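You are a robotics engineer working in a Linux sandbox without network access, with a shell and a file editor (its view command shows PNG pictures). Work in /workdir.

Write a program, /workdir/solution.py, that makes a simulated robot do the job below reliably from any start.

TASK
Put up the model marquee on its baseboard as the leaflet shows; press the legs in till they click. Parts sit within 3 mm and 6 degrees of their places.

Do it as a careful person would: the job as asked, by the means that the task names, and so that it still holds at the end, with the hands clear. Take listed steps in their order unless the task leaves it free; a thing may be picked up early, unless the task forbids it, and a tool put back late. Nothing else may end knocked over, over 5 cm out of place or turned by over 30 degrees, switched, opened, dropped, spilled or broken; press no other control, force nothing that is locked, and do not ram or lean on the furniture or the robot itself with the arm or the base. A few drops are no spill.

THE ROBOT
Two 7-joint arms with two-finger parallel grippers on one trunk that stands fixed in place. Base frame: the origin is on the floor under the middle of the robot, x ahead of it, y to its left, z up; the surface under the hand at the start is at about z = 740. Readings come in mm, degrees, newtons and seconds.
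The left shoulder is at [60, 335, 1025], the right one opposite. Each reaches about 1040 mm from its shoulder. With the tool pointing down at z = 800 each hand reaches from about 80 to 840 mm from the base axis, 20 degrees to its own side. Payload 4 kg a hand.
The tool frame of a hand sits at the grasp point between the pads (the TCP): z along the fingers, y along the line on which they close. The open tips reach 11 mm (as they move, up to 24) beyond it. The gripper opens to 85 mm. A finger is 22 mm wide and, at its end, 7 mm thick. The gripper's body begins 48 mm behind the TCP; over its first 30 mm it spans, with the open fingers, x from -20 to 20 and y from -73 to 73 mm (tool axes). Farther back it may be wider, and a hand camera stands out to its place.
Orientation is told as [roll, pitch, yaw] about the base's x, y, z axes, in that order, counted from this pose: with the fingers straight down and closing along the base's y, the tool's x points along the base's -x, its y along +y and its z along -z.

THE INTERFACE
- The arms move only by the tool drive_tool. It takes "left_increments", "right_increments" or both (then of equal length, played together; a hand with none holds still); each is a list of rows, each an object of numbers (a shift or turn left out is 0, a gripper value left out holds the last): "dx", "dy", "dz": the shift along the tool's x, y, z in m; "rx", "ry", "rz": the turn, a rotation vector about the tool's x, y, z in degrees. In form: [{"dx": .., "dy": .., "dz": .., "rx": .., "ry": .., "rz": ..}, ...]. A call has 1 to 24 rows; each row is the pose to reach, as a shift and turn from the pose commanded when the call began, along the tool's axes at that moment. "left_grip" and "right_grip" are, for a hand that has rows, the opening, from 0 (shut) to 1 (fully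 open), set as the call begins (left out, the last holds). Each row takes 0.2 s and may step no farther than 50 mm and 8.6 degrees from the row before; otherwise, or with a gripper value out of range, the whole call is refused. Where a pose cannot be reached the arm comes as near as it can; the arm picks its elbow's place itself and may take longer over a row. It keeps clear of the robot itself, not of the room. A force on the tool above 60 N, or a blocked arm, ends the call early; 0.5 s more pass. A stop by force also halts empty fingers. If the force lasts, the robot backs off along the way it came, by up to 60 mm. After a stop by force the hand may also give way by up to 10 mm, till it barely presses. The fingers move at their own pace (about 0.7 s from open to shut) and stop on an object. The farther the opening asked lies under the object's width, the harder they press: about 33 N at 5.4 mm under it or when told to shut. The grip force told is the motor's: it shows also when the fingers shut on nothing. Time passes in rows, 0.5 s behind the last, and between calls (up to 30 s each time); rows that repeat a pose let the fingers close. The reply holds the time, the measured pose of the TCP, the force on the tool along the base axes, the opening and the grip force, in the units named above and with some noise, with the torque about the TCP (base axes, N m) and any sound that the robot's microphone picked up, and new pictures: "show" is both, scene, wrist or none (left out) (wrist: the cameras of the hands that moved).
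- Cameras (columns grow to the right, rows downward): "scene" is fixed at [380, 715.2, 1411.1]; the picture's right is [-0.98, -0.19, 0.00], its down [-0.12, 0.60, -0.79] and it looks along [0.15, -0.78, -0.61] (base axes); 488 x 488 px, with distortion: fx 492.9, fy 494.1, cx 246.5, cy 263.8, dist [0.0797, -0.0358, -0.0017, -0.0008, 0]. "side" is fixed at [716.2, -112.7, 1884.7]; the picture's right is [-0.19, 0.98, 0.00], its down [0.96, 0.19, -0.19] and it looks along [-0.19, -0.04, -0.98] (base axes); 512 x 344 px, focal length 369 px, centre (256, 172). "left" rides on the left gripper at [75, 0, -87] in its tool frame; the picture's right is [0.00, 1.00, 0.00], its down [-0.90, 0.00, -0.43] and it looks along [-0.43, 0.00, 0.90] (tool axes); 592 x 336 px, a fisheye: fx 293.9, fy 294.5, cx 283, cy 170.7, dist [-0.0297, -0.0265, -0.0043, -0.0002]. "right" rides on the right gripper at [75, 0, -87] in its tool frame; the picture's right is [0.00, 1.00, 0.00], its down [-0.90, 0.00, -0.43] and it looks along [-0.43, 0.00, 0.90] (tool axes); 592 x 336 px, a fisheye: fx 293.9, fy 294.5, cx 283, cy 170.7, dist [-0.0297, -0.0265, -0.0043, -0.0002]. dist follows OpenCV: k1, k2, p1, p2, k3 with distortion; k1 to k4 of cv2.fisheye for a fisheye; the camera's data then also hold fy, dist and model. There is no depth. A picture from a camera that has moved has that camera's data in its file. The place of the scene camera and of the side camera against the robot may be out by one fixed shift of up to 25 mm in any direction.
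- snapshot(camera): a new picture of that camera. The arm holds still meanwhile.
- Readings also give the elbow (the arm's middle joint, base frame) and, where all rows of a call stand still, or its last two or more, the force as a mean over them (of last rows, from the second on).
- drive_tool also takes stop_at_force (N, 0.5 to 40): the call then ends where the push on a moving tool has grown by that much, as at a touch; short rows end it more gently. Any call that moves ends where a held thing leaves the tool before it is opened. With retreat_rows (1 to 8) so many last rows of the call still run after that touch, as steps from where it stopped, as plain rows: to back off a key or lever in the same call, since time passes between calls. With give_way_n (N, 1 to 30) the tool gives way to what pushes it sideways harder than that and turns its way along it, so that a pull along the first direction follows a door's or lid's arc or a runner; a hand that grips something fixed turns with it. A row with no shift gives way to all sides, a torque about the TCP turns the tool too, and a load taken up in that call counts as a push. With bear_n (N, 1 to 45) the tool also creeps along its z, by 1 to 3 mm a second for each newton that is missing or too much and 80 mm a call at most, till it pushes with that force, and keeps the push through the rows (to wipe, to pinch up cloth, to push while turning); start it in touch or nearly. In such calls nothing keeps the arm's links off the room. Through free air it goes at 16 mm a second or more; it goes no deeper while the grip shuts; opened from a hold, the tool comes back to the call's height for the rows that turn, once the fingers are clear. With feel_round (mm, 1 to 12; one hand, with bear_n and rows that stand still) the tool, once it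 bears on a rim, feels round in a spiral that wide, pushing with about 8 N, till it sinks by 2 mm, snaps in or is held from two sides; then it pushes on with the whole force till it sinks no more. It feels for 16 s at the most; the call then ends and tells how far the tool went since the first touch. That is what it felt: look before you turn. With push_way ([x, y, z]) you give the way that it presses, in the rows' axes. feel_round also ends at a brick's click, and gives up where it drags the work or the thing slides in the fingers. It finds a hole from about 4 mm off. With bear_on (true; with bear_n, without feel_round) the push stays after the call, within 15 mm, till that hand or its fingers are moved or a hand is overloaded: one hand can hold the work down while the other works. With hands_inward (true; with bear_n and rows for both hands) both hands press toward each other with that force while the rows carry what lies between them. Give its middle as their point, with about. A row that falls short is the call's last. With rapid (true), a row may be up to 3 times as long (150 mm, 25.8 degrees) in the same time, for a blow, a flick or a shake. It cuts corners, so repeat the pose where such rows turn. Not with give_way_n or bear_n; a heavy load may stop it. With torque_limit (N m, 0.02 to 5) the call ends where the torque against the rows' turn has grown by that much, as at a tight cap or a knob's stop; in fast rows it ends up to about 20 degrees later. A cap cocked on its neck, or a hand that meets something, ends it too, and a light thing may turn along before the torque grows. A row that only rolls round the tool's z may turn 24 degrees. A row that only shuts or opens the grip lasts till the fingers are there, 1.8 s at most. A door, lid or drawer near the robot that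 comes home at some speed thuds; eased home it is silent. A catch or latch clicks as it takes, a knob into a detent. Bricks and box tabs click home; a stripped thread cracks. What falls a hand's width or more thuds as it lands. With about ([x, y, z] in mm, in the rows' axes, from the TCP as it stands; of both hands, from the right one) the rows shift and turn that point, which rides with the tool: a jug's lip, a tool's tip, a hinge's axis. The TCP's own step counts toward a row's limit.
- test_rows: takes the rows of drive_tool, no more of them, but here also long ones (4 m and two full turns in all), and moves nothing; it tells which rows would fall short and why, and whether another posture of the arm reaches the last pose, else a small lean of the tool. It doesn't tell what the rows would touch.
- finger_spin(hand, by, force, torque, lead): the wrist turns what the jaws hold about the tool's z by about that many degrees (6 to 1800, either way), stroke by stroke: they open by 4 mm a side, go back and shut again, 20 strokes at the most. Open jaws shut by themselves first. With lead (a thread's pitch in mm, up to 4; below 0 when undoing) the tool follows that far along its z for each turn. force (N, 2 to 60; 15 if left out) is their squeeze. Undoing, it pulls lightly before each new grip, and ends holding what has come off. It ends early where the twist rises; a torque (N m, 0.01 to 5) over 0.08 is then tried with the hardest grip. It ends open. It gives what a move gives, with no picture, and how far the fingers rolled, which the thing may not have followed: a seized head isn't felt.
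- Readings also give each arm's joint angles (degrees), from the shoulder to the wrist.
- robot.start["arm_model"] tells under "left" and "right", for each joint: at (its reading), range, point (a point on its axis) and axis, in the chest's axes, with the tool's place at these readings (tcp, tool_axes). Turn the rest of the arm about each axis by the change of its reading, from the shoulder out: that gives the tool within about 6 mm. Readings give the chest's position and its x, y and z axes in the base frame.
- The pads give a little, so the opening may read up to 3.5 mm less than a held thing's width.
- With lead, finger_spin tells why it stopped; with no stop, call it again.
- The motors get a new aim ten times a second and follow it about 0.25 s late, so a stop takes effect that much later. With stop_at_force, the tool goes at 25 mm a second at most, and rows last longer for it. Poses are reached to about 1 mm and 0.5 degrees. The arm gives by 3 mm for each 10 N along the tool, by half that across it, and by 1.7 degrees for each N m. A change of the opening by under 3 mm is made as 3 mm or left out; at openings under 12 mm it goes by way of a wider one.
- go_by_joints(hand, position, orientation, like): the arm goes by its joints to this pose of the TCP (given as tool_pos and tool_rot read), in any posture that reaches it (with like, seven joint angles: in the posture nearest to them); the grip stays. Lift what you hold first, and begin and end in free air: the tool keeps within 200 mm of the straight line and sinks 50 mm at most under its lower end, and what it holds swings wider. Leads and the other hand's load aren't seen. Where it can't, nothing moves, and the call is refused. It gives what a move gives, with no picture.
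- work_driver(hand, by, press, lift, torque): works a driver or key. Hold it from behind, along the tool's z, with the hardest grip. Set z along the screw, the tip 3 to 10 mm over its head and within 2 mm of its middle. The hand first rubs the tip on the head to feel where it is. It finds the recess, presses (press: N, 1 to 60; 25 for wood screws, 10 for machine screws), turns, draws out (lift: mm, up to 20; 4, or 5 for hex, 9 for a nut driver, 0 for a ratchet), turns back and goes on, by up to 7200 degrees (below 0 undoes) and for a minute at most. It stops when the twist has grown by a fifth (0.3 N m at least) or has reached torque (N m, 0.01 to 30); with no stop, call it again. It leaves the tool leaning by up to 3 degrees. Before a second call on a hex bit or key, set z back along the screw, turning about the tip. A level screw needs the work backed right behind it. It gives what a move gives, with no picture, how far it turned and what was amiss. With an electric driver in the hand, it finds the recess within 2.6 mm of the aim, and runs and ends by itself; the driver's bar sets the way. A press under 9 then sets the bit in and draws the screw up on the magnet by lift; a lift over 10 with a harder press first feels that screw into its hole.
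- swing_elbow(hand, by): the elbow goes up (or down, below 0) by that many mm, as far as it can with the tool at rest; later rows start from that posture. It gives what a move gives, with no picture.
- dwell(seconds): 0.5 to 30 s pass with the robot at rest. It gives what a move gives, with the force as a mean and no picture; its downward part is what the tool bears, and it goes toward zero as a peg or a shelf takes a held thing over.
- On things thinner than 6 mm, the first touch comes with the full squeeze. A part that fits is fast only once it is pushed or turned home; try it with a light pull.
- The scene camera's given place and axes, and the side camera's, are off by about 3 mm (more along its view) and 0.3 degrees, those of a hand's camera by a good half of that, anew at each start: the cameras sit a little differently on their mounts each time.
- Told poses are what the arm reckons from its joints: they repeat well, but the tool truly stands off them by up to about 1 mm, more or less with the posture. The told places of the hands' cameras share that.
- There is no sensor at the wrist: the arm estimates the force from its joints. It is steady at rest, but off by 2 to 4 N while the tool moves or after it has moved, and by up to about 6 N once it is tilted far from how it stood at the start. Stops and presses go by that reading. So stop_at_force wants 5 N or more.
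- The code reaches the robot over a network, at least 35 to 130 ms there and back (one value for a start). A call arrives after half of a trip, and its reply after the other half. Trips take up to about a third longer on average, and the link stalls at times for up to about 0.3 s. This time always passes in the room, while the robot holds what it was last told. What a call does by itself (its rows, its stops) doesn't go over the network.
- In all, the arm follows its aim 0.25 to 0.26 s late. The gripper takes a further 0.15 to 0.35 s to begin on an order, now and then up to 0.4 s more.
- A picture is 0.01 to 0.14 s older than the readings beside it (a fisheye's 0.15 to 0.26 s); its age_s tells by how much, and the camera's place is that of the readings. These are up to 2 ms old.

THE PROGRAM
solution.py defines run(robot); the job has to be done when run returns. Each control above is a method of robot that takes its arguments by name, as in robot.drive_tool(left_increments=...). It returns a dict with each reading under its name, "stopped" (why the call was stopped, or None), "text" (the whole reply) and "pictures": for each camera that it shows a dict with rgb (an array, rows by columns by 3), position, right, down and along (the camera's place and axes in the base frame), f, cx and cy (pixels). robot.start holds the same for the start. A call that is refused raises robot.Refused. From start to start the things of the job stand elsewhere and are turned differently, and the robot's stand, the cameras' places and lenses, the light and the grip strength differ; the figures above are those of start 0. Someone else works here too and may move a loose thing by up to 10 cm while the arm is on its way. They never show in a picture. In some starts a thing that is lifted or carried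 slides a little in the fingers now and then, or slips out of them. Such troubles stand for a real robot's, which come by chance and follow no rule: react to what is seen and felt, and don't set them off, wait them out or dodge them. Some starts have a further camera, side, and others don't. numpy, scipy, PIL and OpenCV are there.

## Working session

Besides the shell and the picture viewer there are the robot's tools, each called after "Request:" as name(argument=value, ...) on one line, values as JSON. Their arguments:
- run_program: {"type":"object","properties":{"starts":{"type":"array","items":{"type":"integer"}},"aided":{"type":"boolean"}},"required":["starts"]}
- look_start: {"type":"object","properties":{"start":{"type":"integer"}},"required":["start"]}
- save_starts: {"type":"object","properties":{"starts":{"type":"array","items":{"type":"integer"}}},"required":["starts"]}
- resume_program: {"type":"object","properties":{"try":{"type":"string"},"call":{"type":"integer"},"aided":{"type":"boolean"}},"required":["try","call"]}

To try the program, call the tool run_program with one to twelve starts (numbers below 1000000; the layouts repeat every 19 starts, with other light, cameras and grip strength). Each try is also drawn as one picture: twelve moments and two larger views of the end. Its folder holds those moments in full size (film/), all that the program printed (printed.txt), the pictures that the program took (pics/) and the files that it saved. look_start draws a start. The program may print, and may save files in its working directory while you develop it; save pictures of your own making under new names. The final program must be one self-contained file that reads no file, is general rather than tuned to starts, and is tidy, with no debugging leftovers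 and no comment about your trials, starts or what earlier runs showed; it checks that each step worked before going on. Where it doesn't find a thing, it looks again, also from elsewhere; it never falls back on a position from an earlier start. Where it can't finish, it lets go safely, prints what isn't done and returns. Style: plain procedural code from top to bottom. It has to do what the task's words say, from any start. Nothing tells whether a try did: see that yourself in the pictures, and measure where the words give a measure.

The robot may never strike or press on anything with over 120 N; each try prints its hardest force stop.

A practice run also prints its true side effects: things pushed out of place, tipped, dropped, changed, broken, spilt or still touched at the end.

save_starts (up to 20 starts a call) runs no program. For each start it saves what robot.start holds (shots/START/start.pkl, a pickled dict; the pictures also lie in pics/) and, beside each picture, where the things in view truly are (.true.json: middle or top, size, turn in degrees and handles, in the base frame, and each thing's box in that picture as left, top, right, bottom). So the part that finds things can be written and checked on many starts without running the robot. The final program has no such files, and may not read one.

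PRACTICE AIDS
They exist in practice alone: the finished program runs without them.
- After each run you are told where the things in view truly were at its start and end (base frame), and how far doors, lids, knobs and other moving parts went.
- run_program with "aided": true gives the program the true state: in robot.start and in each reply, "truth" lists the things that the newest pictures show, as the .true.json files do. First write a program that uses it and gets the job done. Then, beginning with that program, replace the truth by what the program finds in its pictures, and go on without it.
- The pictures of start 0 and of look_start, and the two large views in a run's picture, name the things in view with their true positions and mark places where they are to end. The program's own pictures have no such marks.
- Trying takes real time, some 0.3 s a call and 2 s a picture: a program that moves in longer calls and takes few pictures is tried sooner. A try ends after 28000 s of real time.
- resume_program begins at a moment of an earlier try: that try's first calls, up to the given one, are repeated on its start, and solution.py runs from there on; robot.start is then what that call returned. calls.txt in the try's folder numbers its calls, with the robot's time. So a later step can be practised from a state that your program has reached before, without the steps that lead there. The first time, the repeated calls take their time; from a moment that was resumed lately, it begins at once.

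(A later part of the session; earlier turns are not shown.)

```bash
cd /workdir; cat src/e_motion.py src/f_survey.py
```

```text
# ---------------------------------------------------------------- the arms

def call(control, **arguments):
    """Uses one of the robot's controls, keeps its readings and listens for a click."""
    robot = state["robot"]
    try:
        reply = getattr(robot, control)(**arguments)
    except robot.Refused as refusal:
        raise Trouble(f"the robot refused a move: {refusal}") from refusal
    if "t" in reply:
        state["readings"] = reply
    state["clicked"] |= "snap" in str(reply.get("heard"))
    return reply


def unload(hand):
    """Books the part that a hand held as a thing in the room again."""
    (part, held), state["load"][hand] = state["load"][hand], None
    part.pose = tool_pose(hand) @ held
    state["things"].append(part)
    return part


def reading(hand, name):
    return np.array(state["readings"][f"{hand}_{name}"], float)


def tool_pose(hand):
    return shift(*reading(hand, "tool_pos")) @ turn("xyz", reading(hand, "tool_rot")) @ FINGERS_DOWN


def opening_of(hand):
    return float(reading(hand, "gripper_width"))


def angle_about(axis, start, end):
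    return np.degrees(np.arctan2(np.cross(start, end) @ axis, start @ end))


def shoulder_to_wrist(hand, tool):
    return tool[:3, 3] - WRIST_TO_TCP * tool[:3, 2] - state["shoulder"][hand]


def posture_for(hand, tool):
    """The joint angles for a pose of the tool, with the elbow up and somewhat outward."""
    side, reach = SIDE[hand], shoulder_to_wrist(hand, tool)
    length, way = np.linalg.norm(reach), unit(reach)
    above = unit(UP - way[2] * way)
    out = np.cos(ELBOW_OUT) * above + np.sin(ELBOW_OUT) * side * np.cross(above, way)
    lean = np.clip((UPPER_ARM ** 2 + length ** 2 - FOREARM ** 2) / (2 * UPPER_ARM * length), -0.999, 0.999)
    upper = lean * way + np.sqrt(1 - lean ** 2) * out
    fore, fingers = unit(reach - UPPER_ARM * upper), tool[:3, 2]
    shoulder, elbow, wrist = unit(np.cross([UP, upper, fore], [upper, fore, fingers]))
    return np.array([-side * np.degrees(np.arctan2(upper[1], upper[0])), angle_about(shoulder, UP, upper),
                     angle_about(side * upper, shoulder, elbow), angle_about(elbow, upper, fore),
                     angle_about(side * fore, elbow, wrist), angle_about(wrist, fore, fingers),
                     angle_about(side * fingers, wrist, -tool[:3, 1])])


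def strain(hand, tool):
    """0 for a pose that the arm takes with ease, 1 or more for one that is beyond it."""
    joints, reach = posture_for(hand, tool), shoulder_to_wrist(hand, tool)
    near_trunk = min((200 - reach[0]) / 80, (-SIDE[hand] * reach[1] - 35) / 100)
    return max(0, near_trunk, (np.linalg.norm(reach) - 670) / 57, (joints[3] - 128) / 14, (abs(joints[4]) - 100) / 50,
               (joints[5] - 100) / 15, (28 - joints[5]) / 18, (abs(joints[6]) - 155) / 25)


def worst_strain(hand, poses):
    return max(strain(hand, pose) for pose in poses)


def drive(hand, poses, opening=None, **options):
    """Sends the tool through up to 24 poses in one call. Keeps track of the pose it aims at and of its load."""
    start = state["aim"][hand]
    steps = [step_between(start, pose) / [1000, 1000, 1000, 1, 1, 1] for pose in poses]
    options[f"{hand}_increments"] = [dict(zip(("dx", "dy", "dz", "rx", "ry", "rz"), step.tolist()))
                                     for step in steps]
    if opening is not None:
        options[f"{hand}_grip"] = opening / FULL_OPENING
    reply = call("drive_tool", **options)
    if not reply["stopped"]:
        state["aim"][hand] = poses[-1]
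    elif "on the row's line" in reply["stopped"]:
        whole, done = step_between(start, poses[-1]), step_between(start, tool_pose(hand))
        state["aim"][hand] = start @ step_pose(whole * min(done @ whole / (whole @ whole + 1e-9), 1))
    else:
        state["aim"][hand] = tool_pose(hand)
    if state["load"][hand] and opening_of(hand) < 1.5:
        part = unload(hand)
        lose([part])
        raise Trouble(f"the {part.kind} slipped out of the fingers")
    return reply


def line_between(start, end, stride):
    distance, angle = gap_between(start, end)
    count = int(max(distance / stride, angle / 8)) + 1
    return [start @ step_pose(step_between(start, end) * k / count) for k in range(1, count + 1)]


def in_calls(poses):
    return np.array_split(poses, (len(poses) + 23) // 24)


def follow(hand, waypoints, stride=42, opening=None):
    """Moves the tool through free air and lets it come to rest at the last waypoint."""
    corners, goal = [state["aim"][hand]] + list(waypoints), waypoints[-1]
    poses = [pose for pair in zip(corners, corners[1:]) for pose in line_between(*pair, stride)]
    for part in in_calls(poses + [goal] * 2):
        reply = drive(hand, part, opening)
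        distance, angle = gap_between(tool_pose(hand), part[-1])
        if reply["stopped"] or distance > 10 or angle > 3:
            state["aim"][hand] = tool_pose(hand)
            state["mishaps"].append(goal)
            raise Trouble(f"the {hand} hand did not get where it was sent ({reply['stopped'] or 'it fell short'})")
    if distance > 1.5 or angle > 0.7:
        state["aim"][hand] = goal @ step_pose(0.8 * step_between(goal, tool_pose(hand)))
        drive(hand, [goal] * 3)
    else:
        state["aim"][hand] = shift(*0.25 * (tool_pose(hand) - goal)[:3, 3]) @ goal


def lower(hand, goal, stride=4.9, force=7.0):
    """Moves the tool slowly towards a pose, up to a touch. Gives how far from the pose it ends."""
    for part in in_calls(line_between(state["aim"][hand], goal, stride)):
        if drive(hand, part, stop_at_force=force)["stopped"]:
            break
    return gap_between(tool_pose(hand), goal)[0]


def set_fingers(hand, opening):
    drive(hand, [state["aim"][hand]], opening)


def set_posture(hand, tool):
    """Brings the arm into its usual posture at a pose in free air."""
    turned = Rotation.from_matrix((tool @ FINGERS_DOWN)[:3, :3]).as_euler("xyz", degrees=True)
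    like = np.clip(posture_for(hand, tool), -172, 172)
    call("go_by_joints", hand=hand, position=tool[:3, 3].tolist(), orientation=turned.tolist(),
         like=like.tolist())
    state["aim"][hand] = tool if max(gap_between(tool_pose(hand), tool)) < 2 else tool_pose(hand)


def hand_pose(hand, x, y, z, spin=0.0, lean=0.0):
    """A pose with the fingers down, spun the way that the hand's wrist has room for."""
    return upright(x, y, z, SIDE[hand] * spin) @ turn("y", lean) @ FINGERS_DOWN


def sweep_between(hand, start, end):
    """Poses on the straight way between two, turning the way round that the wrist allows."""
    spins = []
    for pose in (start, end):
        reach = shoulder_to_wrist(hand, pose)
        bearing = np.degrees(np.arctan2(reach[1], reach[0]))
        yaw = np.degrees(np.arctan2(-pose[0, 1], pose[1, 1]))
        joints = reading(hand, "joint angles") if pose is state["aim"][hand] else posture_for(hand, pose)
        spins.append(yaw + 360 * np.round((bearing + SIDE[hand] * (165 - joints[6]) - yaw) / 360))
    first, last = (turn("z", -spin) @ shift(*-pose[:3, 3]) @ pose for spin, pose in zip(spins, (start, end)))
    leaning = step_between(first, last)
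    angle = np.hypot(spins[1] - spins[0], np.linalg.norm(leaning))
    count = int(max(gap_between(start, end)[0] / 38, angle / 7.5)) + 1
    return [upright(*(start[:3, 3] + share * (end - start)[:3, 3]), spins[0] + share * (spins[1] - spins[0]))
            @ first @ step_pose(share * leaning) for share in np.linspace(0, 1, count + 1)]


def hand_bodies(hand, tool, opening=None):
    """The hand and what it holds, with the tool at a pose."""
    bodies = [Thing("hand", gripper_shape(round(opening_of(hand) if opening is None else opening)), tool)]
    if state["load"][hand]:
        part, held = state["load"][hand]
        bodies.append(Thing(part.kind, part.shape, tool @ held))
    return bodies


def look(hand):
    picture, tool = call("snapshot", camera=hand)["pictures"][hand], tool_pose(hand)
    state["mount"].setdefault(hand, inverse(tool) @ told_camera(picture))
    return view_of(picture, hand, tool, hand_bodies(hand, tool))


# ---------------------------------------------------------------- keeping clear

def home_of(hand):
    return hand_pose(hand, 480, SIDE[hand] * 340, TABLE_Z + 340, 45)


def parking_of(hand):
    return hand_pose(hand, 430, SIDE[hand] * 560, TABLE_Z + 310, 135)


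def window_of(points):
    i, j = cells_of(points)
    return np.s_[i.min():i.max() + 1, j.min():j.max() + 1]


def height_map(hand, without=None):
    """The top of all that a hand could meet while the other is parked, for each cell of the map.
    A laden rack or board that has been moved may be anywhere near where it was."""
    tops, places = np.full(MAP_SIZE, table_z(), np.float32), map_points(0.0)
    for body in state["things"] + hand_bodies(OTHER[hand], parking_of(OTHER[hand])):
        for planes, corners in zip(body.shape["hulls"], body.shape["corners"]) if body is not without else []:
            window, planes = window_of(carry_points(body.pose, corners)), planes @ inverse(body.pose)
            rates, margins = planes[:, 2] + 1e-9, CELL / 2 * np.hypot(planes[:, 0], planes[:, 1])
            meets = (margins - places[window] @ planes[:, :3].T - planes[:, 3]) / rates
            top, bottom = np.where(rates > 0, meets, 1e9).min(axis=2), np.where(rates < 0, meets, 0).max(axis=2)
            tops[window] = np.maximum(tops[window], top * (top > bottom))
    for points in (skin_points(bodies) for bodies in state["lost"] if len(bodies) > 1):
        window = window_of(np.vstack([points - MOVED_BY, points + MOVED_BY]))
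        tops[window] = np.maximum(tops[window], points[:, 2].max())
    return tops


def widened(tops, margin):
    return cv2.dilate(tops, cv2.getStructuringElement(cv2.MORPH_ELLIPSE, (2 * round(margin / CELL) + 1,) * 2))


def skin_points(bodies):
    return np.vstack([carry_points(body.pose, body.shape["skin"]) for body in bodies])


def headroom(tops, points):
    return (points[:, 2] - tops[cells_of(points)]).min()


def route(hand, start, goal, skin, tops):
    """Poses that lead straight up, across above all that is or may have been put in the way, and straight down."""
    poses, ceiling = sweep_between(hand, start, goal), np.maximum(widened(tops, CLEARANCE), table_z() + 70) + CLEARANCE
    heights = np.array([pose[2, 3] - min(0, headroom(ceiling, carry_points(pose, skin))) for pose in poses])
    heights = np.max([heights, np.r_[heights[1:], 0], np.r_[0, heights[:-1]]], axis=0)
    heights = np.minimum(np.maximum.accumulate(heights), np.maximum.accumulate(heights[::-1])[::-1])
    return [raised(pose, height - pose[2, 3]) for pose, height in zip(poses, heights)] + [goal]


def travel(hand, goal, opening=None):
    """Takes a hand to a pose above everything else. The fingers open only once they are clear."""
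    skin = skin_points(hand_bodies(hand, np.eye(4)) + hand_bodies(hand, np.eye(4), opening))
    start, home, tops = state["aim"][hand], home_of(hand), height_map(hand)
    way = route(hand, start, goal, skin, tops)
    leaving, arriving = (shift(*0.5 * (home - pose)[:3, 3]) @ pose for pose in (start, goal))
    for stops in ([start, home, goal], [start, leaving, arriving, goal], [start, leaving, home, arriving, goal]):
        if worst_strain(hand, way) > 1:
            round_about = [pose for pair in zip(stops, stops[1:]) for pose in route(hand, *pair, skin, tops)]
            way = min(way, round_about, key=lambda poses: worst_strain(hand, poses))
    if opening and opening > opening_of(hand) + 10 and gap_between(way[0], state["aim"][hand])[0] > CLEARANCE:
        follow(hand, way[:1])
    follow(hand, way, opening=opening)


def backed(tool, distance):
    """A pose as straight above another as the planes of the pads allow."""
    return shift(*distance * unit(UP - tool[2, 1] * tool[:3, 1])) @ tool


def park(hand):
    if gap_between(tool_pose(hand), parking_of(hand))[0] > 20:
        travel(hand, parking_of(hand))


def take_turn(hand):
    """Makes room for one hand's work, and sets its arm right where the elbow has wandered."""
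    park(OTHER[hand])
    if np.abs(reading(hand, "joint angles") - posture_for(hand, tool_pose(hand))).max() > 40:
        travel(hand, home_of(hand))
        set_posture(hand, home_of(hand))


def viewpoint(hand, target, spin, distance, slant=0, aside=0):
    """An easy pose in free air from which the hand points at a target, slanting towards its shoulder."""
    away = target - state["shoulder"][hand]
    bearing = np.degrees(np.arctan2(away[1], away[0]))
    skin = skin_points(hand_bodies(hand, np.eye(4), FULL_OPENING))
    ceiling, choices = widened(height_map(hand), CLEARANCE) + CLEARANCE, []
    for tilt, short in itertools.product(range(-30, 51, 10), (0, 80, 160)):
        pose = upright(*target, bearing) @ shift(-short) @ turn("y", -tilt)
        pose = pose @ hand_pose(hand, 0, 0, distance, spin) @ shift(aside)
        lift = -min(0, headroom(ceiling, carry_points(pose, skin)))
        pose = raised(pose, lift)
        choices.append((150 * strain(hand, pose) ** 2 + abs(tilt - slant) + (lift + short) / 2, pose))
    return min(choices, key=lambda choice: choice[0])[1]


# ---------------------------------------------------------------- looking around

def look_at(hand, target, *stand):
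    take_turn(hand)
    travel(hand, viewpoint(hand, target, *stand), None if state["load"][hand] else FULL_OPENING)
    return look(hand)


def look_over_table():
    """Looks down on the table, from more and more places, till all things are found."""
    views = []
    for stations in (((600, 300, 0), (370, 300, 10)), ((450, 60, 10), (640, 480, 0)), ((620, 80, 0), (400, 520, 0))):
        for hand in HANDS:
            park(OTHER[hand])
            for x, y, lean in stations:
                travel(hand, hand_pose(hand, x, SIDE[hand] * y, TABLE_Z + 320, 0, lean), FULL_OPENING)
                views.append(look(hand))
            calibrate_on_pads(hand, views)
        for kind in COUNTS:
            find(kind, views)
        if all(len(things_of(kind)) == count for kind, count in COUNTS.items()):
            break
    return views


def take_stock():
    """Finds all things, measures how the cameras sit, and learns the colours."""
    for hand in HANDS:
        set_posture(hand, home_of(hand))
    views = look_over_table()
    if not things_of("board"):
        raise Trouble("the baseboard is not to be seen")
    board, = things_of("board")
    close = [look_at(hand, middle_of(board), *stand) for hand in HANDS[::-1]
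             for stand in ((10, 220, 0), (10, 120, 20), (100, 170, 0), (190, 120, 0), (190, 220, 10))]
    calibrate_on_board(board, close)
    for hand in HANDS:
        calibrate_on_pads(hand, views + close)
    state["table"].pose = shift(0, 0, board.pose[2, 3])
    for thing in state["things"]:
        if thing.on is None and thing is not board:
            bodies = with_riders(thing)
            move(bodies, shift(0, 0, table_z() - thing.pose[2, 3]))
            place_on_table(bodies, best_views(views + close, bodies))
    find_table(views)
    learn_palettes(views + close)


def examine(point):
    """Takes pictures of a place from those sides that can be reached, with the nearer hand if that is free."""
    hand, views = min(HANDS, key=lambda hand: (bool(state["load"][hand]), -SIDE[hand] * point[1])), []
    for stand in ((0, 150, 10, 50), (65, 150, 0, 70), (130, 150, 0, 70), (195, 150, 0, 70)):
        with contextlib.suppress(Trouble):
            views.append(look_at(hand, point, *stand))
    if not views:
        raise Trouble("no hand can look at the place")
    return views


def level_distance(first, second):
    return np.linalg.norm((first - second)[:2])


def lies_over(part, base, margin=0.0):
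    place = carry_points(inverse(base.pose), middle_of(part))
    return np.all(np.abs(place[:2]) < base.shape["skin"][:, :2].max(axis=0) + margin)


def review(point, views):
    """Brings the known things around a point up to date, and books those that are gone as lost."""
    near = [thing for thing in state["things"] if level_distance(middle_of(thing), point) < 250]
    for thing in near:
        before = thing.pose
        if thing.on is None and place_on_table(with_riders(thing), views) < 0.3:
            move(with_riders(thing), before @ inverse(thing.pose))
    for thing in near:
        if thing in state["things"] and thing.kind != "leaflet" and is_gone(thing, views):
            dbg("gone", thing.kind, presence([thing], views))
            lose(with_riders(thing))


def regain(bodies, pose):
    """Books lost things as found at a pose. A part rides on the rack or board under it."""
    move(bodies, pose @ inverse(bodies[0].pose))
    for lift in table_z() + np.array([0, LAWN_Z]) - skin_points(bodies)[:, 2].min():
        if abs(lift) < 4.5:
            move(bodies, shift(0, 0, lift))
    for base in state["things"] if bodies[0].kind in RESTS else []:
        if base.kind in ("board", *CONTENTS) and lies_over(bodies[0], base):
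            bodies[0].on = base
    state["lost"].remove(bodies)
    state["things"] += bodies


def places_to_search():
    """Where the lost things were last, then places all over the table, the nearest first."""
    ys, tops = state["table"].shape["corners"][0][:, 1], widened(height_map("left"), 30)
    leads = [middle_of(bodies[0]) for bodies in state["lost"]]
    tiles = sorted(grid_of((400, 640), np.linspace(ys.min() + 170, ys.max() - 170, 5), [0]),
                   key=lambda tile: level_distance(tile, leads[0]))
    return [np.r_[place[:2], min(tops[cells_of(place)], table_z() + 130)] for place in leads + tiles]


def search():
    """Looks for what is lost, place by place. A glimpse of it is followed up from nearby."""
    done, glimpses, best = [], [], {}
    while state["lost"] and len(done) < 20:
        places = [place for place in glimpses + places_to_search()
                  if all(np.linalg.norm(place - other) > 70 for other in done)]
        if not places:
            break
        done.append(places[0])
        views = examine(places[0])
        review(places[0], views)
        for bodies in list(state["lost"]):
            merit, pose = hunt(bodies, views, places[0])
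            middle = carry_points(pose, bodies[0].shape["middle"])
            dbg("hunt", bodies[0].kind, round(merit, 2), middle, pose[:3, 2], places[0])
            earlier = best.get(bodies[0], (0, pose, middle))
            best[bodies[0]] = max(earlier, (merit, pose, middle), key=lambda find: find[0])
            if merit > 0.4 * FOUND and np.linalg.norm(middle - earlier[2]) < 15:
                merit, pose, middle = best[bodies[0]]
            if merit > FOUND and np.linalg.norm(middle - places[0]) < 90:
                regain(bodies, pose)
            elif merit > 0.7 * FOUND:
                glimpses.insert(0, middle)
    for bodies in list(state["lost"]):
        state["dead_ends"] += 1
        merit, pose, _ = best.get(bodies[0], (0, None, None))
        if merit > 0.85 * FOUND:
            regain(bodies, pose)
    state["lost"].clear()
```

```bash
cd /workdir; cat src/g_plan.py
```

```text
# ---------------------------------------------------------------- choosing a grasp

PINCHES = {  # where a part may be pinched across y: the pose, the width there, what it is good for, its cost
    "leg": [(shift(0, 0, 82), 10, "building", 0), (shift(0, 0, 55), 10, "building", 1.5),
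            (shift(0, 0, 104.3), 6, "pressing", 4),
            *((shift(0, 0, z) @ turn("y", 90), 10, "moving", 3 + abs(z - 50) / 30) for z in (8, 30, 50, 70, 90))],
    "truss": [(shift(0, 0, 52), 12, "building", 0), (shift(-35, 0, 37.5), 12, "building", 2.5),
              (shift(35, 0, 37.5), 12, "building", 3), (upright(0, 0, 74, 90), 4.5, "moving", 3),
              (shift(0, 0, 49.5) @ turn("x", 90), 69, "moving", 4),
              *((upright(x, 0, 3, 90) @ turn("y", 90), 14.4, "moving", 6) for x in (-75, 75))],
    "rail": [*((shift(x, 0, 5), 13, "building", cost) for x, cost in ((-40, 0), (40, 0.5), (-90, 2), (90, 2.5))),
             *((shift(x, 0, 5) @ turn("x", roll), width, "moving", 3 + (x / 80) ** 2)
               for x in (-122, -95, -60, 15, 60, 95, 122) for roll, width in ((0, 13), (90, 10)))],
    "finial": [(shift(0, 0, 22.7), 15, "building", 0), (shift(0, 0, 22.7) @ turn("y", 90), 15, "moving", 3),
               (shift(0, 0, 6) @ turn("y", 90), 13.4, "moving", 4), (shift(0, 0, 15) @ turn("x", 90), 30, "moving", 5)],
    "bay": [(shift(0, 0, 75), 14, "building", 0),
            *((shift(x, 86.2, 9) @ turn("y", 180), 2.4, "moving", 4) for x in (-38, 0, 38))],
}
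BITES = {  # where on the pads the part is pinched: cost
    (0, 10): 0, (0, 13.5): 0.3, (0, 17): 0.6, (0, 18.5): 1, (0, 20): 1.5, (-8, 21): 2.5, (8, 21): 2.5,
}
GAPS = {17: 0, 10: 0.5, 6: 4}  # how much wider than the part the fingers open: cost


def like_turns(kind):
    """The turns about its upright that leave a kind of part as it is."""
    return [turn("z", yaw) for yaw in range(0, 360, 15 if kind in ROUND else 180)]


def clashes(shape, other, pose):
    """Whether a shape meets another that has a pose in its frame."""
    return (inside(shape["hulls"], carry_points(pose, other["skin"]), 0.3).any()
            or inside(other["hulls"], carry_points(inverse(pose), shape["skin"]), 0.3).any())


@functools.lru_cache(maxsize=None)
def grasps_of(kind):
    """All grasps in which the hand touches a part with its pads alone, the best first."""
    grasps = []
    for pinch, bite, gap, lean in itertools.product(PINCHES[kind], BITES, GAPS, range(-90, 91, 10)):
        place, width, use, cost = pinch
        tool = place @ turn("y", lean) @ FINGERS_DOWN @ shift(-bite[0], 0, -bite[1])
        opening = round(np.clip(width + gap, 12, FULL_OPENING))
        if not any(clashes(SHAPES[kind], gripper_shape(span), tool) for span in (round(width + 3), opening)):
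            grasps.append(Grasp(tool, width, opening, use, cost + BITES[bite] + GAPS[gap] + (lean / 25) ** 2))
    return sorted(grasps, key=lambda grasp: grasp.cost)


def awkwardness(hand, tool, opening, ceilings):
    """What it costs to come down to a pose: strain of the arm, lack of room, and mishaps there."""
    if tool[2, 2] > -0.25 or abs(tool[2, 1]) > 0.8:
        return np.inf
    worst = worst_strain(hand, [tool, backed(tool, 60)])
    if worst >= 1:
        return np.inf
    points = carry_points(tool, gripper_shape(opening)["skin"])
    if headroom(ceilings[0], points) < 0.2:
        return np.inf
    tight = sum(headroom(ceiling, points) < 0.2 for ceiling in ceilings[1:])
    mishaps = sum(np.less(gap_between(tool, other), (130, 12)).all() for other in state["mishaps"])
    return (3 * worst ** 2 + 0.3 * tight ** 2 + 8 * tool[2, 1] ** 2 + 2 * mishaps
            + abs(posture_for(hand, tool)[6] - 60) / 1000)


def ceilings_for(hand, part):
    tops = height_map(hand, part)
    return [widened(tops, margin) for margin in (0, 2.5, 5, 12)]


def easiest(hand, kind, poses, grasp, ceilings):
    """Of some poses of a part and their like turns, the two in which a grasp costs least, with that cost."""
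    poses = [pose @ like for like in like_turns(kind) for pose in poses]
    costs = [awkwardness(hand, pose @ grasp.pose, grasp.opening, ceilings) for pose in poses]
    return [(costs[k], poses[k]) for k in np.argsort(costs)[:2] if np.isfinite(costs[k])]


def plan_move(parts, targets, grasps):
    """The best hand, part, grasp, and poses of the part before and after, to reach one of some targets."""
    kind, least, plan = parts[0].kind, np.inf, None
    rooms = {(hand, part): ceilings_for(hand, part) for hand in HANDS for part in parts}
    for grasp, ((hand, part), ceilings) in itertools.product(grasps, rooms.items()):
        basic = grasp.cost + 0.3 * (gap_between(tool_pose(hand), parking_of(hand))[0] < 20)
        starts = easiest(hand, kind, [part.pose], grasp, ceilings) if basic < least else []
        ends = easiest(hand, kind, targets, grasp, ceilings) if starts and basic + starts[0][0] < least else []
        for (first, start), (second, end) in itertools.product(starts, ends):
            if basic + first + second < least:
                skin = np.vstack([gripper_shape(grasp.opening)["skin"],
                                  carry_points(inverse(grasp.pose), part.shape["skin"])])
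                worst = worst_strain(hand, route(hand, start @ grasp.pose, end @ grasp.pose, skin, ceilings[0]))
                if worst < 1 and basic + first + second + 2 * worst ** 2 < least:
                    least, plan = basic + first + second + 2 * worst ** 2, (hand, part, grasp, start, end)
    return plan


def remoteness(points):
    """How far places are from where the hands work best."""
    return np.hypot(points[..., 0] - 520, 0.6 * (np.abs(points[..., 1]) - 200))


def free_spots(part, tops):
    """Some places on the table, within easy reach, that have room for a part and the hand."""
    places = map_points(table_z())
    on_table = inside(state["table"].shape["hulls"], map_points(-1.0).reshape(-1, 3)).reshape(MAP_SIZE)
    room = CELL * cv2.distanceTransform(np.uint8(on_table & (tops < table_z() + 1)), cv2.DIST_L2, 5)
    wanted = np.linalg.norm(part.shape["skin"] - part.shape["middle"], axis=1).max() / 2 + 75
    far = np.linalg.norm(places - middle_of(part), axis=2)
    costs, spots = remoteness(places) + 0.4 * far + 20 * np.maximum(wanted - room, 0), []
    for _ in range(6):
        spots.append(places[np.unravel_index(costs.argmin(), costs.shape)])
        costs[np.linalg.norm(places - spots[-1], axis=2) < 70] = np.inf
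    return spots


def handiest(part, poses):
    """A few of some lying poses, drawn from those in which a part is most easily set upright."""
    rooms, costs = {hand: ceilings_for(hand, part) for hand in HANDS}, []
    holds = [(turn("z", yaw) @ grasp.pose, grasp) for grasp in grasps_of(part.kind) for yaw in (0, 180)
             if tilt_of(grasp.pose) > 125 and grasp.use != "pressing"]
    holds = [(tool, grasp) for tool, grasp in holds
             if all(carry_points(rest @ tool, gripper_shape(grasp.opening)["skin"])[:, 2].min() > 0.2
                    for rest in (RESTS[part.kind], np.eye(4)))]
    for pose in poses:
        hand = "left" if pose[1, 3] > 0 else "right"
        costs.append(min((grasp.cost + awkwardness(hand, pose @ tool, grasp.opening, rooms[hand])
                          for tool, grasp in holds[:20]), default=0) + 2 * CHANCE.random())
    return [poses[k] for k in np.argsort(costs)[:6] if np.isfinite(costs[k])]


def resting_poses(part):
    """Yields lists of poses in which to leave a part for a new grasp, the most helpful list first."""
    tops = np.maximum(*(height_map(hand, part) for hand in HANDS))
    spots, skin, ceiling = free_spots(part, tops), part.shape["skin"], widened(tops, 20)
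    standing = [upright(*spot, yaw) for spot in spots for yaw in range(0, 180, 180 if part.kind in ROUND else 30)]
    lying = [upright(*spot, yaw) @ RESTS[part.kind] for spot in spots for yaw in range(-90, 91, 30)]
    standing, lying = ([pose for pose in poses if headroom(ceiling, carry_points(pose, skin)) > -1]
                       for poses in (standing, lying))
    yield [pose for pose in free_holes() if pose[2, 3] < table_z() + 10] if part.kind == "leg" else standing
    for rack in things_of("leg rack") if part.kind == "rail" else []:
        tipping = [rack.pose @ upright(0, 0, 34, yaw) @ turn("x", 38) for yaw in range(0, 360, 15)]
        yield [pose for pose in tipping if headroom(tops, carry_points(pose, skin)) > -1]
    yield handiest(part, lying)
    yield lying


def pushes_of(part):
    """The level shifts of a part that nothing stops, those that end in the most open space first."""
    points, tops = skin_points([part]), height_map("left", part)
    crowd, middle = gaussian_filter(tops, 10), middle_of(part)
    pushes = [push for push in np.vstack([length * round_of(120) for length in (30, 60)])
              if all(np.mean(tops[cells_of(points + share * push)] > points[:, 2] + 4) < 0.03
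                     for share in (0.3, 0.6, 1))]
    return sorted(pushes, key=lambda push: crowd[cells_of(points + push)].mean() + remoteness(middle + push) / 20)


def plan_push(part):
    """The hand, and the tool's poses before and after, for pushing a part into the open with shut fingers."""
    points, fingers, plans = skin_points([part]), gripper_shape(0), []
    rooms = {hand: (ceilings_for(hand, None), ceilings_for(hand, part)) for hand in HANDS}
    for (rank, push), aside in itertools.product(enumerate(pushes_of(part)), (0, -4, 4, -8, 8)):
        way, basic = unit(push), rank / 40 + abs(aside) / 2
        rear = points[points @ way < (points @ way).min() + 6].mean(axis=0)
        tips = rear - 22 * way + aside * np.cross(UP, way) - 2 * UP
        if rooms["left"][0][2][cells_of(tips)] > tips[2] or any(plan[0] < basic for plan in plans):
            continue
        for hand, spin, lean in itertools.product(HANDS, range(0, 360, 30), (0, -25, 25)):
            start = hand_pose(hand, *tips, spin, lean) @ shift(0, 0, -24.5)
            start = raised(start, max(0, table_z() + 1.5 - carry_points(start, fingers["skin"])[:, 2].min()))
            end, (before, after) = shift(*push + 8 * way) @ start, rooms[hand]
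            overlap = np.abs(np.cross(UP, way) @ start[:3, :2]) @ (11, 7) - abs(aside)
            cost = basic + awkwardness(hand, start, 0, before) + abs(lean) / 25 if overlap > 2.5 else np.inf
            if np.isfinite(cost):
                cost += max(awkwardness(hand, tool, 0, after) for tool in line_between(start, end, 15))
            if np.isfinite(cost):
                plans.append((cost, hand, start, end))
    return min(plans, key=lambda plan: plan[0])[1:] if plans else None
```

```bash
cd /workdir; cat src/h_job.py; cat dev/dbg.py
```

```text
# ---------------------------------------------------------------- handling the parts

ENTRY = {"leg": 16, "truss": 12, "rail": 22, "finial": 12, "bay": 35}  # how far above its seat a part can first touch


def locate(thing, view):
    """Measures a thing that is in sight, along with its rack or what it carries. What is gone is booked as lost."""
    bodies = with_riders(thing.on or thing)
    if len(seen_edges(view, bodies)[0]) < 15 * len(bodies):
        return
    before = bodies[0].pose
    share = place_on_table(bodies, [view])
    dbg("locate", bodies[0].kind, round(share, 2), round(presence(bodies, [view]), 2), round(presence([thing], [view]), 2), step_between(before, bodies[0].pose))
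    if share < (0.1 if bodies[0].kind in ROUND else 0.25) or is_gone(bodies[0], [view]):
        move(bodies, before @ inverse(bodies[0].pose))
        lose(bodies)
    elif is_gone(thing, [view]):
        lose([thing])
    if thing not in state["things"]:
        raise Trouble(f"the {thing.kind} is not where it was")


def grip(hand, part, grasp):
    """Closes the fingers on a part, and gives its pose in the tool frame."""
    goal = part.pose @ grasp.pose
    above = backed(goal, max(60, table_z() + 150 - goal[2, 3]))
    take_turn(hand)
    travel(hand, above if strain(hand, above) < 0.9 else backed(goal, 60), grasp.opening)
    locate(part, look(hand))
    if gap_between(goal, part.pose @ grasp.pose)[0] > 2:
        follow(hand, [backed(part.pose @ grasp.pose, 60)])
    if lower(hand, part.pose @ grasp.pose) > 3:
        state["mishaps"].append(goal)
        give_up_on(hand, part, f"the fingers met something on their way to the {part.kind}")
    before = part.pose  # dbg
    fit([part], [look(hand)], (1, 1, 0.1, 0.1, 0.1, 1), (4, 3, 2, 2))
    dbg("close", step_between(before @ grasp.pose, part.pose @ grasp.pose))
    if max(gap_between(tool_pose(hand), part.pose @ grasp.pose)) > 1.5:
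        lower(hand, part.pose @ grasp.pose)
    error = step_between(tool_pose(hand), part.pose @ grasp.pose)
    set_fingers(hand, 0)
    dbg("width", opening_of(hand))
    if not -3.5 < opening_of(hand) - grasp.width < 2:
        set_fingers(hand, grasp.opening)
        state["mishaps"].append(goal)
        give_up_on(hand, part, f"the fingers did not get the {part.kind}")
    return step_pose(error * (1, 0, 1, 0, 1, 0)) @ inverse(grasp.pose)


def withdraw(hand, distance=55):
    follow(hand, [backed(state["aim"][hand], distance)], stride=11)


def give_up_on(hand, part, reason):
    withdraw(hand)
    lose([part])
    raise Trouble(reason)


def pick(hand, part, grasp):
    state["load"][hand] = part, grip(hand, part, grasp)
    state["things"].remove(part)
    part.on = part.seat = None
    withdraw(hand, 40)


def check_load(hand, view):
    """Notes the new pose of a held part that has slid in the fingers, a little or far."""
    part, held = state["load"][hand]
    tool, load = view["tool"], view["screens"][1]
    best = fit([load], [view], [0.5] * 6, (3, 2, 2))
    pads = tool @ shift(0, 0, 12)
    pads[:3, 2] = (backed(tool, 1) - tool)[:3, 3]
    pads[:3, 0] = np.cross(pads[:3, 1], pads[:3, 2])
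    for steps in (steps_within(2, 0, 2, 0, 0, 0), steps_within(2, 0, 16, 0, 8, 0) - (0, 0, 11, 0, 0, 0)):
        load.pose = tool @ held
        line_up([load], [view], steps, pads)
        share = fit([load], [view], (1, 0.5, 1, 0.5, 1, 0.5), (3, 2, 2), pads)
        slide = step_between(pads, load.pose @ inverse(tool @ held) @ pads) * (1, 0, 1, 0, 1, 0)
        dbg("load" + "AB"[len(steps) > 30] + "!" * bool(share > 1.25 * best + 0.08), round(best, 2), round(share, 2), slide[::2], opening_of(hand))
        if share > 1.25 * best + 0.08:
            state["load"][hand] = part, inverse(tool) @ pads @ step_pose(slide) @ inverse(pads) @ tool @ held
        best = max(best, share)


def tool_for(hand, pose):
    """The tool's pose that gives the held part a pose."""
    return pose @ inverse(state["load"][hand][1])


def release(hand, opening):
    unload(hand)
    set_fingers(hand, opening)
    withdraw(hand)


def set_down(hand, pose, opening):
    """Leaves the held part in a resting pose. It is looked for before it is used again."""
    part = state["load"][hand][0]
    travel(hand, raised(tool_for(hand, pose), 30))
    check_load(hand, look(hand))
    lower(hand, tool_for(hand, pose), stride=3)
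    release(hand, opening)
    lose([part])


def put_aside(hand):
    """Frees a hand by leaving what it holds on a clear part of the table."""
    part, held = state["load"][hand]
    part.pose = tool_pose(hand) @ held
    grasp = Grasp(inverse(held), opening_of(hand), round(opening_of(hand) + 15), "moving", 0)
    take_turn(hand)
    for poses, height in itertools.product(resting_poses(part), (0, 5, 11)):
        ends = easiest(hand, part.kind, [raised(pose, height) for pose in poses], grasp, ceilings_for(hand, part))
        if ends:
            return set_down(hand, ends[0][1], grasp.opening)
    raise Trouble(f"there is no place to leave the {part.kind}")


def insert(hand, board, place):
    """Lowers the held part into a place on the board, anew and a little aside where it does not go in."""
    kind = state["load"][hand][0].kind
    travel(hand, raised(tool_for(hand, board.pose @ place), ENTRY[kind] + 25))
    for nudge in (0, 0, 2, -2, 4, -4):
        view = look(hand)
        locate(board, view)
        check_load(hand, view)
        goal = tool_for(hand, board.pose @ place)
        goal = shift(*nudge * np.cross(goal[:3, 1], UP)) @ goal
        follow(hand, [raised(goal, ENTRY[kind] + 4)], stride=10)
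        for force in (7, 12):
            short = lower(hand, raised(goal, -2), 2, force)
            dbg("short", round(short, 1), reading(hand, "wrist_force"), str(state["readings"]["stopped"])[:17])
            if short < 6:
                return goal
        check_load(hand, look(hand))
        if gap_between(tool_pose(hand), tool_for(hand, board.pose @ place))[0] < 4:
            return tool_pose(hand)
        follow(hand, [raised(goal, ENTRY[kind] + 25)], stride=8)
    raise Trouble(f"the {kind} does not go into its place")


def press(hand, goal, force):
    """Presses the leg in the fingers down till it clicks, and eases off. Gives whether it is home."""
    push = 0
    for depth in (18, 25, 32, 40):
        if not state["clicked"] and tool_pose(hand)[2, 3] > goal[2, 3] - 7 and push < force - 6:
            lower(hand, raised(goal, -depth), 2, force - max(push, 0))
            push = reading(hand, "wrist_force")[2]
            dbg("pressed", depth, round(tool_pose(hand)[2, 3] - goal[2, 3], 1), reading(hand, "wrist_force"), state["clicked"])
    drive(hand, line_between(state["aim"][hand], raised(goal, tool_pose(hand)[2, 3] - goal[2, 3]), 8))
    return state["clicked"] or push > 32


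# ---------------------------------------------------------------- the job

SEATS = ([("leg", shift(x, y, 18)) for y in EAVE_YS[::-1] for x in FRAME_XS]
         + [("truss", upright(x, 0, 113.7, 90)) for x in FRAME_XS[::-1]]
         + [("rail", shift(0, y, z)) for y, z in ((75, 135.7), (-75, 135.7), (0, 175.7))]
         + [("finial", shift(x, 0, 185.7)) for x in FRAME_XS]
         + [("bay", shift(x, 0, 125.3)) for x in (-57.5, 57.5)])


def misfit(part, target):
    """How far the part's worst corner is from where a pose has it."""
    corners = np.vstack(part.shape["corners"])
    return min(np.linalg.norm(carry_points(part.pose - target @ like, corners), axis=1).max()
               for like in like_turns(part.kind))


def note_seats(board):
    """Books the parts that are seen in their seats. A leg counts only once it has been pressed home."""
    for seat, (kind, place) in enumerate(SEATS):
        for part in things_of(kind):
            if part.seat is None and misfit(part, board.pose @ place) < 4:
                if kind != "leg" or seat in state["pressed"]:
                    part.pose, part.on, part.seat = board.pose @ place, board, seat


def open_seats():
    return sorted(set(range(len(SEATS))) - {thing.seat for thing in state["things"]})


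def check_seated(part, views):
    """Measures a part that should be in its seat, and books it as lost if it does not show there."""
    target = part.pose
    share = fit([part], views, [1] * 6)
    dbg("seated" + str(len(views)), part.kind, round(share, 2), round(presence([part], views), 2), round(misfit(part, target), 1))
    if share < (0.1 if part.kind in ROUND else 0.25) or is_gone(part, views) or misfit(part, target) > 4:
        lose([part])
    part.pose = target


def inspect(board, kinds):
    """Checks the built parts of some kinds from several sides."""
    parts = [part for part in with_riders(board) if part.kind in kinds]
    views = examine(board.pose[:3, 3] + 120 * UP)
    place_on_table(with_riders(board), views)
    for part in parts:
        check_seated(part, views)


def build_in(hand, board, seat, place, opening):
    """Puts the held part into its seat, lets go and looks at it."""
    part = state["load"][hand][0]
    state["clicked"] = False
    state["pressed"].discard(seat)
    goal = insert(hand, board, place)
    if part.kind == "leg" and tilt_of(goal) > 145:
        press(hand, goal, 30)
    if state["clicked"]:
        state["pressed"].add(seat)
    release(hand, opening)
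    view = look(hand)
    locate(board, view)
    part.pose, part.on = board.pose @ place, board
    if part.kind != "leg":
        check_seated(part, [view])


def plan_for(parts, targets, *uses):
    return plan_move(parts, targets, [grasp for grasp in grasps_of(parts[0].kind) if grasp.use in uses])


def press_home(leg, seat):
    """Presses a leg that stands in its socket, with the fingers round its pin and on its shoulder."""
    plan = plan_for([leg], [leg.pose], "pressing")
    if not plan:
        raise Trouble("no hand can press the leg")
    hand, _, grasp, leg.pose, _ = plan
    grip(hand, leg, grasp)
    state["clicked"] = False
    if press(hand, state["aim"][hand], 40):
        state["pressed"].add(seat)
    set_fingers(hand, grasp.opening)
    withdraw(hand)


def push_along(part, hand, start, end):
    take_turn(hand)
    travel(hand, backed(start, 60), 0)
    if lower(hand, start) < 3:
        lower(hand, end, force=6)
    state["mishaps"].append(start)
    withdraw(hand)
    lose([part])


def most_in_the_way(part, others):
    """Which of some other parts has to go first to make room at a part. The marquee comes down from the top."""
    near, gaps = KDTree(skin_points([part])[:, :2]), {}
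    for other in others:
        points = skin_points([other])
        gaps[other] = (near.query(points[:, :2])[0] - np.clip(points[:, 2] - middle_of(part)[2], -60, 80)).min()
    close = [other for other in others if gaps[other] < 25]
    nearest = min([other for other in close if other.seat is None] or close, key=gaps.get, default=None)
    if nearest is None or nearest.seat is None:
        return nearest
    latest = max((other for other in others if other.seat is not None), key=lambda other: other.seat)
    return nearest if nearest.kind == latest.kind else latest


def bring_into_the_open(part, waiting=()):
    """Moves a part to where a better grasp is possible, if need be after the parts that keep the hands from it."""
    for _ in SEATS:
        detours = (plan_for([part], poses, "building", "moving") for poses in resting_poses(part))
        detour = next(filter(None, detours), None)
        if detour:
            hand, _, grasp, part.pose, end = detour
            dbg("=====", "-", part.kind, hand, "detour", round(180 - tilt_of(part.pose @ grasp.pose)), round(180 - tilt_of(end @ grasp.pose)), grasp.pose[:3, 3], grasp.width, grasp.opening, round(grasp.cost, 1), end[:3, 2:].T.ravel())
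            pick(hand, part, grasp)
            set_down(hand, end, grasp.opening)
            return
        push = part.seat is None and plan_push(part)
        if push:
            dbg("=====", "-", part.kind, push[0], "detour push", push[1][:3, 3], push[2][:3, 3])
            push_along(part, *push)
            return
        waiting = {*waiting, part, *(leg for leg in things_of("leg") if leg.seat is not None)}
        movable = [thing for thing in state["things"] if thing.kind in RESTS and thing not in waiting]
        other = most_in_the_way(part, movable)
        if not other:
            break
        bring_into_the_open(other, waiting)
        search()
        if part not in state["things"]:
            return
    state["dead_ends"] += 1
    lose([part])
    raise Trouble(f"no hand can get at the {part.kind}")


def advance(board, seat):
    """Takes one step towards filling a seat. Parts that lie on or beside the board are dealt with first."""
    kind, place = SEATS[seat]
    target = board.pose @ place
    loose = [part for part in state["things"] if part.kind in RESTS and part.seat is None]
    wanted = [part for part in loose if part.kind == kind]
    for part in wanted:
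        if kind == "leg" and misfit(part, target) < 9:
            return press_home(part, seat)
    on_board = sorted((part for part in loose if lies_over(part, board, 5)), key=lambda part: middle_of(part)[2])
    strays = [part for part in wanted if not part.on and (tilt_of(part.pose) > 20 or lies_over(part, board, 80))]
    parts = on_board[-1:] or strays or wanted
    if not parts:
        lose([Thing(kind, SHAPES[kind], target)])
        raise Trouble(f"no {kind} is to be seen")
    plan = parts[0].kind == kind and plan_for(parts, [target], "building")
    if not plan:
        return bring_into_the_open(parts[0])
    hand, part, grasp, part.pose, end = plan
    dbg("=====", seat, kind, hand, "direct", round(180 - tilt_of(grasp.pose)), grasp.pose[:3, 3], grasp.opening, round(grasp.cost, 1))
    place = inverse(board.pose) @ end
    pick(hand, part, grasp)
    return build_in(hand, board, seat, place, grasp.opening)


def build():
    """Fills the seats in the leaflet's order, and puts right what goes wrong on the way."""
    board, = things_of("board")
    tries = collections.Counter()
    while open_seats() and tries[open_seats()[0]] < 12 and state["dead_ends"] < 3:
        tries[open_seats()[0]] += 1
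        try:
            if state["lost"]:
                search()
            if board not in state["things"]:
                return
            for hand in HANDS:
                if state["load"][hand]:
                    put_aside(hand)
            note_seats(board)
            for seat in open_seats()[:1] if not state["lost"] else []:
                advance(board, seat)
                note_seats(board)
                kind = SEATS[seat][0]
                if kind != "leg" and all(SEATS[other][0] != kind for other in open_seats()):
                    inspect(board, (kind, "finial"))
        except Trouble as trouble:
            dbg("TROUBLE", trouble)
            print(f"Trying again, as {trouble}.")


def clear_hands():
    """Puts down what the hands still hold, and moves them away from the work."""
    for hand in HANDS:
        try:
            if state["load"][hand]:
                put_aside(hand)
        except Trouble:
            if state["load"][hand]:
                lower(hand, raised(state["aim"][hand], table_z() - tool_pose(hand)[2, 3]))
                release(hand, opening_of(hand) + 10)
        park(hand)


def run(robot):
    shoulders = {hand: np.add(robot.start["arm_model"][hand]["point"][1], robot.start["chest position"])
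                 for hand in HANDS}
    state.update(robot=robot, readings=robot.start, shoulder=shoulders, table=Thing("table", {}, shift(0, 0, TABLE_Z)),
                 things=[], lost=[], mishaps=[], pressed=set(), clicked=False, aim={}, mount={},
                 load=dict.fromkeys(HANDS), dead_ends=0)
    for steps in ((take_stock, build), (clear_hands,)):
        try:
            for step in steps:
                step()
        except Trouble as trouble:
            print(f"Stopping, as {trouble}.")
    missing = collections.Counter(SEATS[seat][0] for seat in open_seats())
    if missing:
        print("Not done. Parts not in place: " + ", ".join(f"{kind} x {count}" for kind, count in missing.items()))
    else:
        print("The marquee is up.")

# ---- dev hooks
import pickle as _pk, sys as _sys, time as _time
np.set_printoptions(precision=2, suppress=True, linewidth=200)
_n = [0, 0]
_call = call
_t0 = _time.time(); _LIMIT = [1800]
def print(*a, **k):
    import builtins
    if str(a[0]).startswith("Trying"): return
    builtins.print(*a, **k)
def call(control, **a):
    if _time.time() - _t0 > _LIMIT[0] or state["dead_ends"] > 1: raise SystemExit("dev guard")
    try:
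        r = _call(control, **a)
    except Trouble as e:
        r = state["readings"]
        open("log.txt", "a").write(f"{_n[1]} TROUBLE {control} {e} t={r.get('t')} {r.get('left_tool_pos')} {r.get('right_tool_pos')} {r['stopped']}\n")
        raise
    _n[1] += 1
    if control == "snapshot":
        _n[0] += 1
        if "palettes" in state and not state.get("_saved"):
            state["_saved"] = True; _pk.dump(state["palettes"].astype(np.float32), open("palettes.pk", "wb"))
        f = _sys._getframe(2); tag = f.f_code.co_name + "-" + f.f_back.f_code.co_name
        world = [dict(kind=b.kind, pose=b.pose, seat=b.seat, on=b.on and b.on.kind) for b in state.get("things", [])]
        load = state["load"][a["camera"]]
        _pk.dump({"pic": r["pictures"][a["camera"]], "last": {k: v for k, v in state["readings"].items() if k not in ("pictures", "truth")},
                  "truth": r.get("truth"), "world": world, "load": load and (load[0].kind, load[1]), "mount": state["mount"], "table": table_z(), "outline": state["table"].shape and state["table"].shape["corners"][0][::2, :2], "lost": [[(b.kind, b.pose) for b in B] for B in state["lost"]]}, open(f"s{_n[1]:04d}_{a['camera']}_{tag.replace('<','').replace('>','')}.pkl", "wb"))
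    else:
        h = a.get("hand") or ("left" if "left_increments" in a else "right")
        extra = [l for l in r["text"].split("\n") if not l.startswith(("t:", "left_", "right_", "chest", "left joints", "right joints"))]
        open("log.txt", "a").write(f"{_n[1]} t={r.get('t')} {_sys._getframe(2).f_code.co_name}<{_sys._getframe(3).f_code.co_name} {h[0]} n={len(a.get(h + '_increments', []))} {r.get(h + '_tool_pos')} {r.get(h + '_tool_rot')} F={r.get(h + '_wrist_force')} w={r.get(h + '_gripper_width')} J={np.round(r.get(h + '_joint angles', [])).astype(int)} {extra or ''}\n")
    return r
def dbg(*a):
    print(f"[{_n[1]}]", *a, *([round(_time.time() - _t0)] if a[0] == "=====" else []), file=open("dbg.txt", "a"))
```

```bash
cd /workdir; for d in runs/021_*; do echo $d $(grep "locate rail rack" $d/dbg.txt | awk '{print $5"/"$6"/"$7}'); done; echo; for d in runs/021_*; do echo $d $(grep "locate truss rack" $d/dbg.txt | awk '{print $5"/"$6"/"$7}'); done; echo; for d in runs/021_*; do echo $d $(grep "locate leg rack" $d/dbg.txt | awk '{print $5"/"$6}'); done; echo; grep -E "hunt|TROUBLE|gone" runs/021_start118/dbg.txt runs/021_start188/dbg.txt runs/021_start110/dbg.txt
```

```text
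runs/021_start103 0.53/0.84/0.85 0.37/0.89/0.87 0.34/0.9/0.83
runs/021_start110 0.36/0.85/0.53 0.31/0.88/0.62 0.31/0.92/0.63 0.29/0.86/0.75
runs/021_start111 0.44/0.9/0.68 0.43/0.8/0.62 0.35/0.91/0.7
runs/021_start118 0.43/0.87/0.84 0.28/0.89/0.61 0.22/0.89/0.63 0.25/0.91/0.68
runs/021_start124 0.49/0.9/0.68 0.46/0.78/0.72 0.33/0.91/0.63
runs/021_start142 0.51/0.92/0.96 0.37/0.87/0.9 0.42/0.95/0.89
runs/021_start167 0.5/0.86/0.78 0.41/0.88/0.53 0.33/0.86/0.67
runs/021_start188 0.42/0.91/0.74 0.4/0.89/0.55 0.35/0.87/0.47 0.34/0.88/0.62
runs/021_start190 0.47/0.87/0.82 0.39/0.89/0.82 0.34/0.93/0.9
runs/021_start196 0.5/0.82/0.87 0.48/0.88/0.92 0.37/0.92/0.91
runs/021_start49 0.46/0.86/0.5 0.45/0.84/0.66 0.44/0.91/0.56
runs/021_start53 0.35/0.88/0.63 0.41/0.87/0.81 0.26/0.88/0.62

runs/021_start103 0.48/0.86/0.81 0.58/0.9/0.86 0.7/0.98/0.93
runs/021_start110 0.54/0.92/0.69 0.57/0.96/0.81 0.71/0.94/0.77
runs/021_start111 0.39/0.98/0.9 0.46/0.93/0.9 0.61/0.97/0.9
runs/021_start118 0.43/0.81/0.81 0.57/0.84/0.82 0.71/0.89/0.93
runs/021_start124 0.54/0.84/0.73 0.57/0.89/0.8 0.7/0.96/0.9
runs/021_start142 0.6/0.84/0.83 0.61/0.83/0.85 0.69/1.0/0.95
runs/021_start167 0.53/0.9/0.76 0.55/0.93/0.85 0.7/0.96/0.87
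runs/021_start188 0.56/0.9/0.79 0.52/0.89/0.82 0.7/0.99/0.92
runs/021_start190 0.54/0.85/0.82 0.59/0.89/0.85 0.73/0.96/0.91
runs/021_start196 0.58/0.99/0.94 0.58/0.98/0.94 0.72/0.97/0.93
runs/021_start49 0.48/0.89/0.77 0.38/0.96/0.84 0.47/0.94/0.84
runs/021_start53 0.5/0.91/0.69 0.56/0.97/0.86 0.73/0.95/0.83

runs/021_start103 0.48/0.86 0.48/0.98 0.45/0.96 0.51/0.96 0.59/0.91 0.69/0.93
runs/021_start110 0.55/0.92 0.48/0.76 0.32/0.96 0.47/0.97 0.42/0.87 0.56/0.94
runs/021_start111 0.38/0.93 0.44/0.98 0.48/0.98 0.58/0.98 0.62/0.98 0.61/0.97
runs/021_start118 0.45/0.89 0.39/0.75 0.37/0.76 0.53/0.92 0.46/0.97 0.51/0.97
runs/021_start124 0.46/0.92 0.46/0.94 0.5/0.89 0.62/0.86 0.55/0.99 0.66/0.85
runs/021_start142 0.48/0.97 0.49/0.86 0.54/0.95 0.55/0.93 0.65/0.98 0.71/0.93
runs/021_start167 0.51/0.89 0.41/0.77 0.52/0.96 0.54/0.95 0.55/0.85 0.55/0.92
runs/021_start188 0.5/0.98 0.53/0.96 0.43/0.99 0.47/0.98 0.54/0.9 0.57/0.84
runs/021_start190 0.52/0.97 0.54/0.95 0.48/0.98 0.41/0.97 0.59/0.94 0.72/0.97
runs/021_start196 0.46/0.9 0.56/0.94 0.56/0.93 0.61/0.86 0.61/0.93 0.75/0.98
runs/021_start49 0.55/0.92 0.48/0.91 0.57/0.96 0.55/0.97 0.64/0.86 0.66/0.95
runs/021_start53 0.48/0.92 0.45/0.78 0.45/0.97 0.52/0.95 0.51/0.87 0.55/0.94

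runs/021_start118/dbg.txt:[211] TROUBLE the rail is not where it was
runs/021_start118/dbg.txt:[219] hunt rail rack 0.11 [ 468.79 -167.33  748.48] [0. 0. 1.] [ 469.01 -167.08  766.46]
runs/021_start188/dbg.txt:[198] TROUBLE the rail slipped out of the fingers
runs/021_start188/dbg.txt:[207] hunt rail 0.11 [401.54 -59.69 760.56] [-0. -0.  1.] [403.16 -63.63 766.05]
runs/021_start110/dbg.txt:[209] hunt truss 0.14 [573.04  80.08 895.94] [ 0.   -0.01  1.  ] [572.77  79.03 759.06]
runs/021_start110/dbg.txt:[218] hunt truss 0.27 [573.3   80.37 895.52] [-0. -0.  1.] [573.04  80.08 895.94]
runs/021_start110/dbg.txt:[242] TROUBLE the rail slipped out of the fingers
runs/021_start110/dbg.txt:[250] hunt rail 0.17 [388.99 -29.05 761.37] [-0. -0.  1.] [422.7  -37.95 745.04]
runs/021_start110/dbg.txt:[313] TROUBLE the finial slipped out of the fingers
runs/021_start110/dbg.txt:[323] hunt finial 0.3 [ 458.25 -225.51  747.66] [ 0.99  0.12 -0.03] [ 485.11 -194.48  766.58]
runs/021_start110/dbg.txt:[349] hunt finial 0.27 [566.24 384.47 747.91] [0.   1.   0.03] [565.6  382.47 739.95]
```

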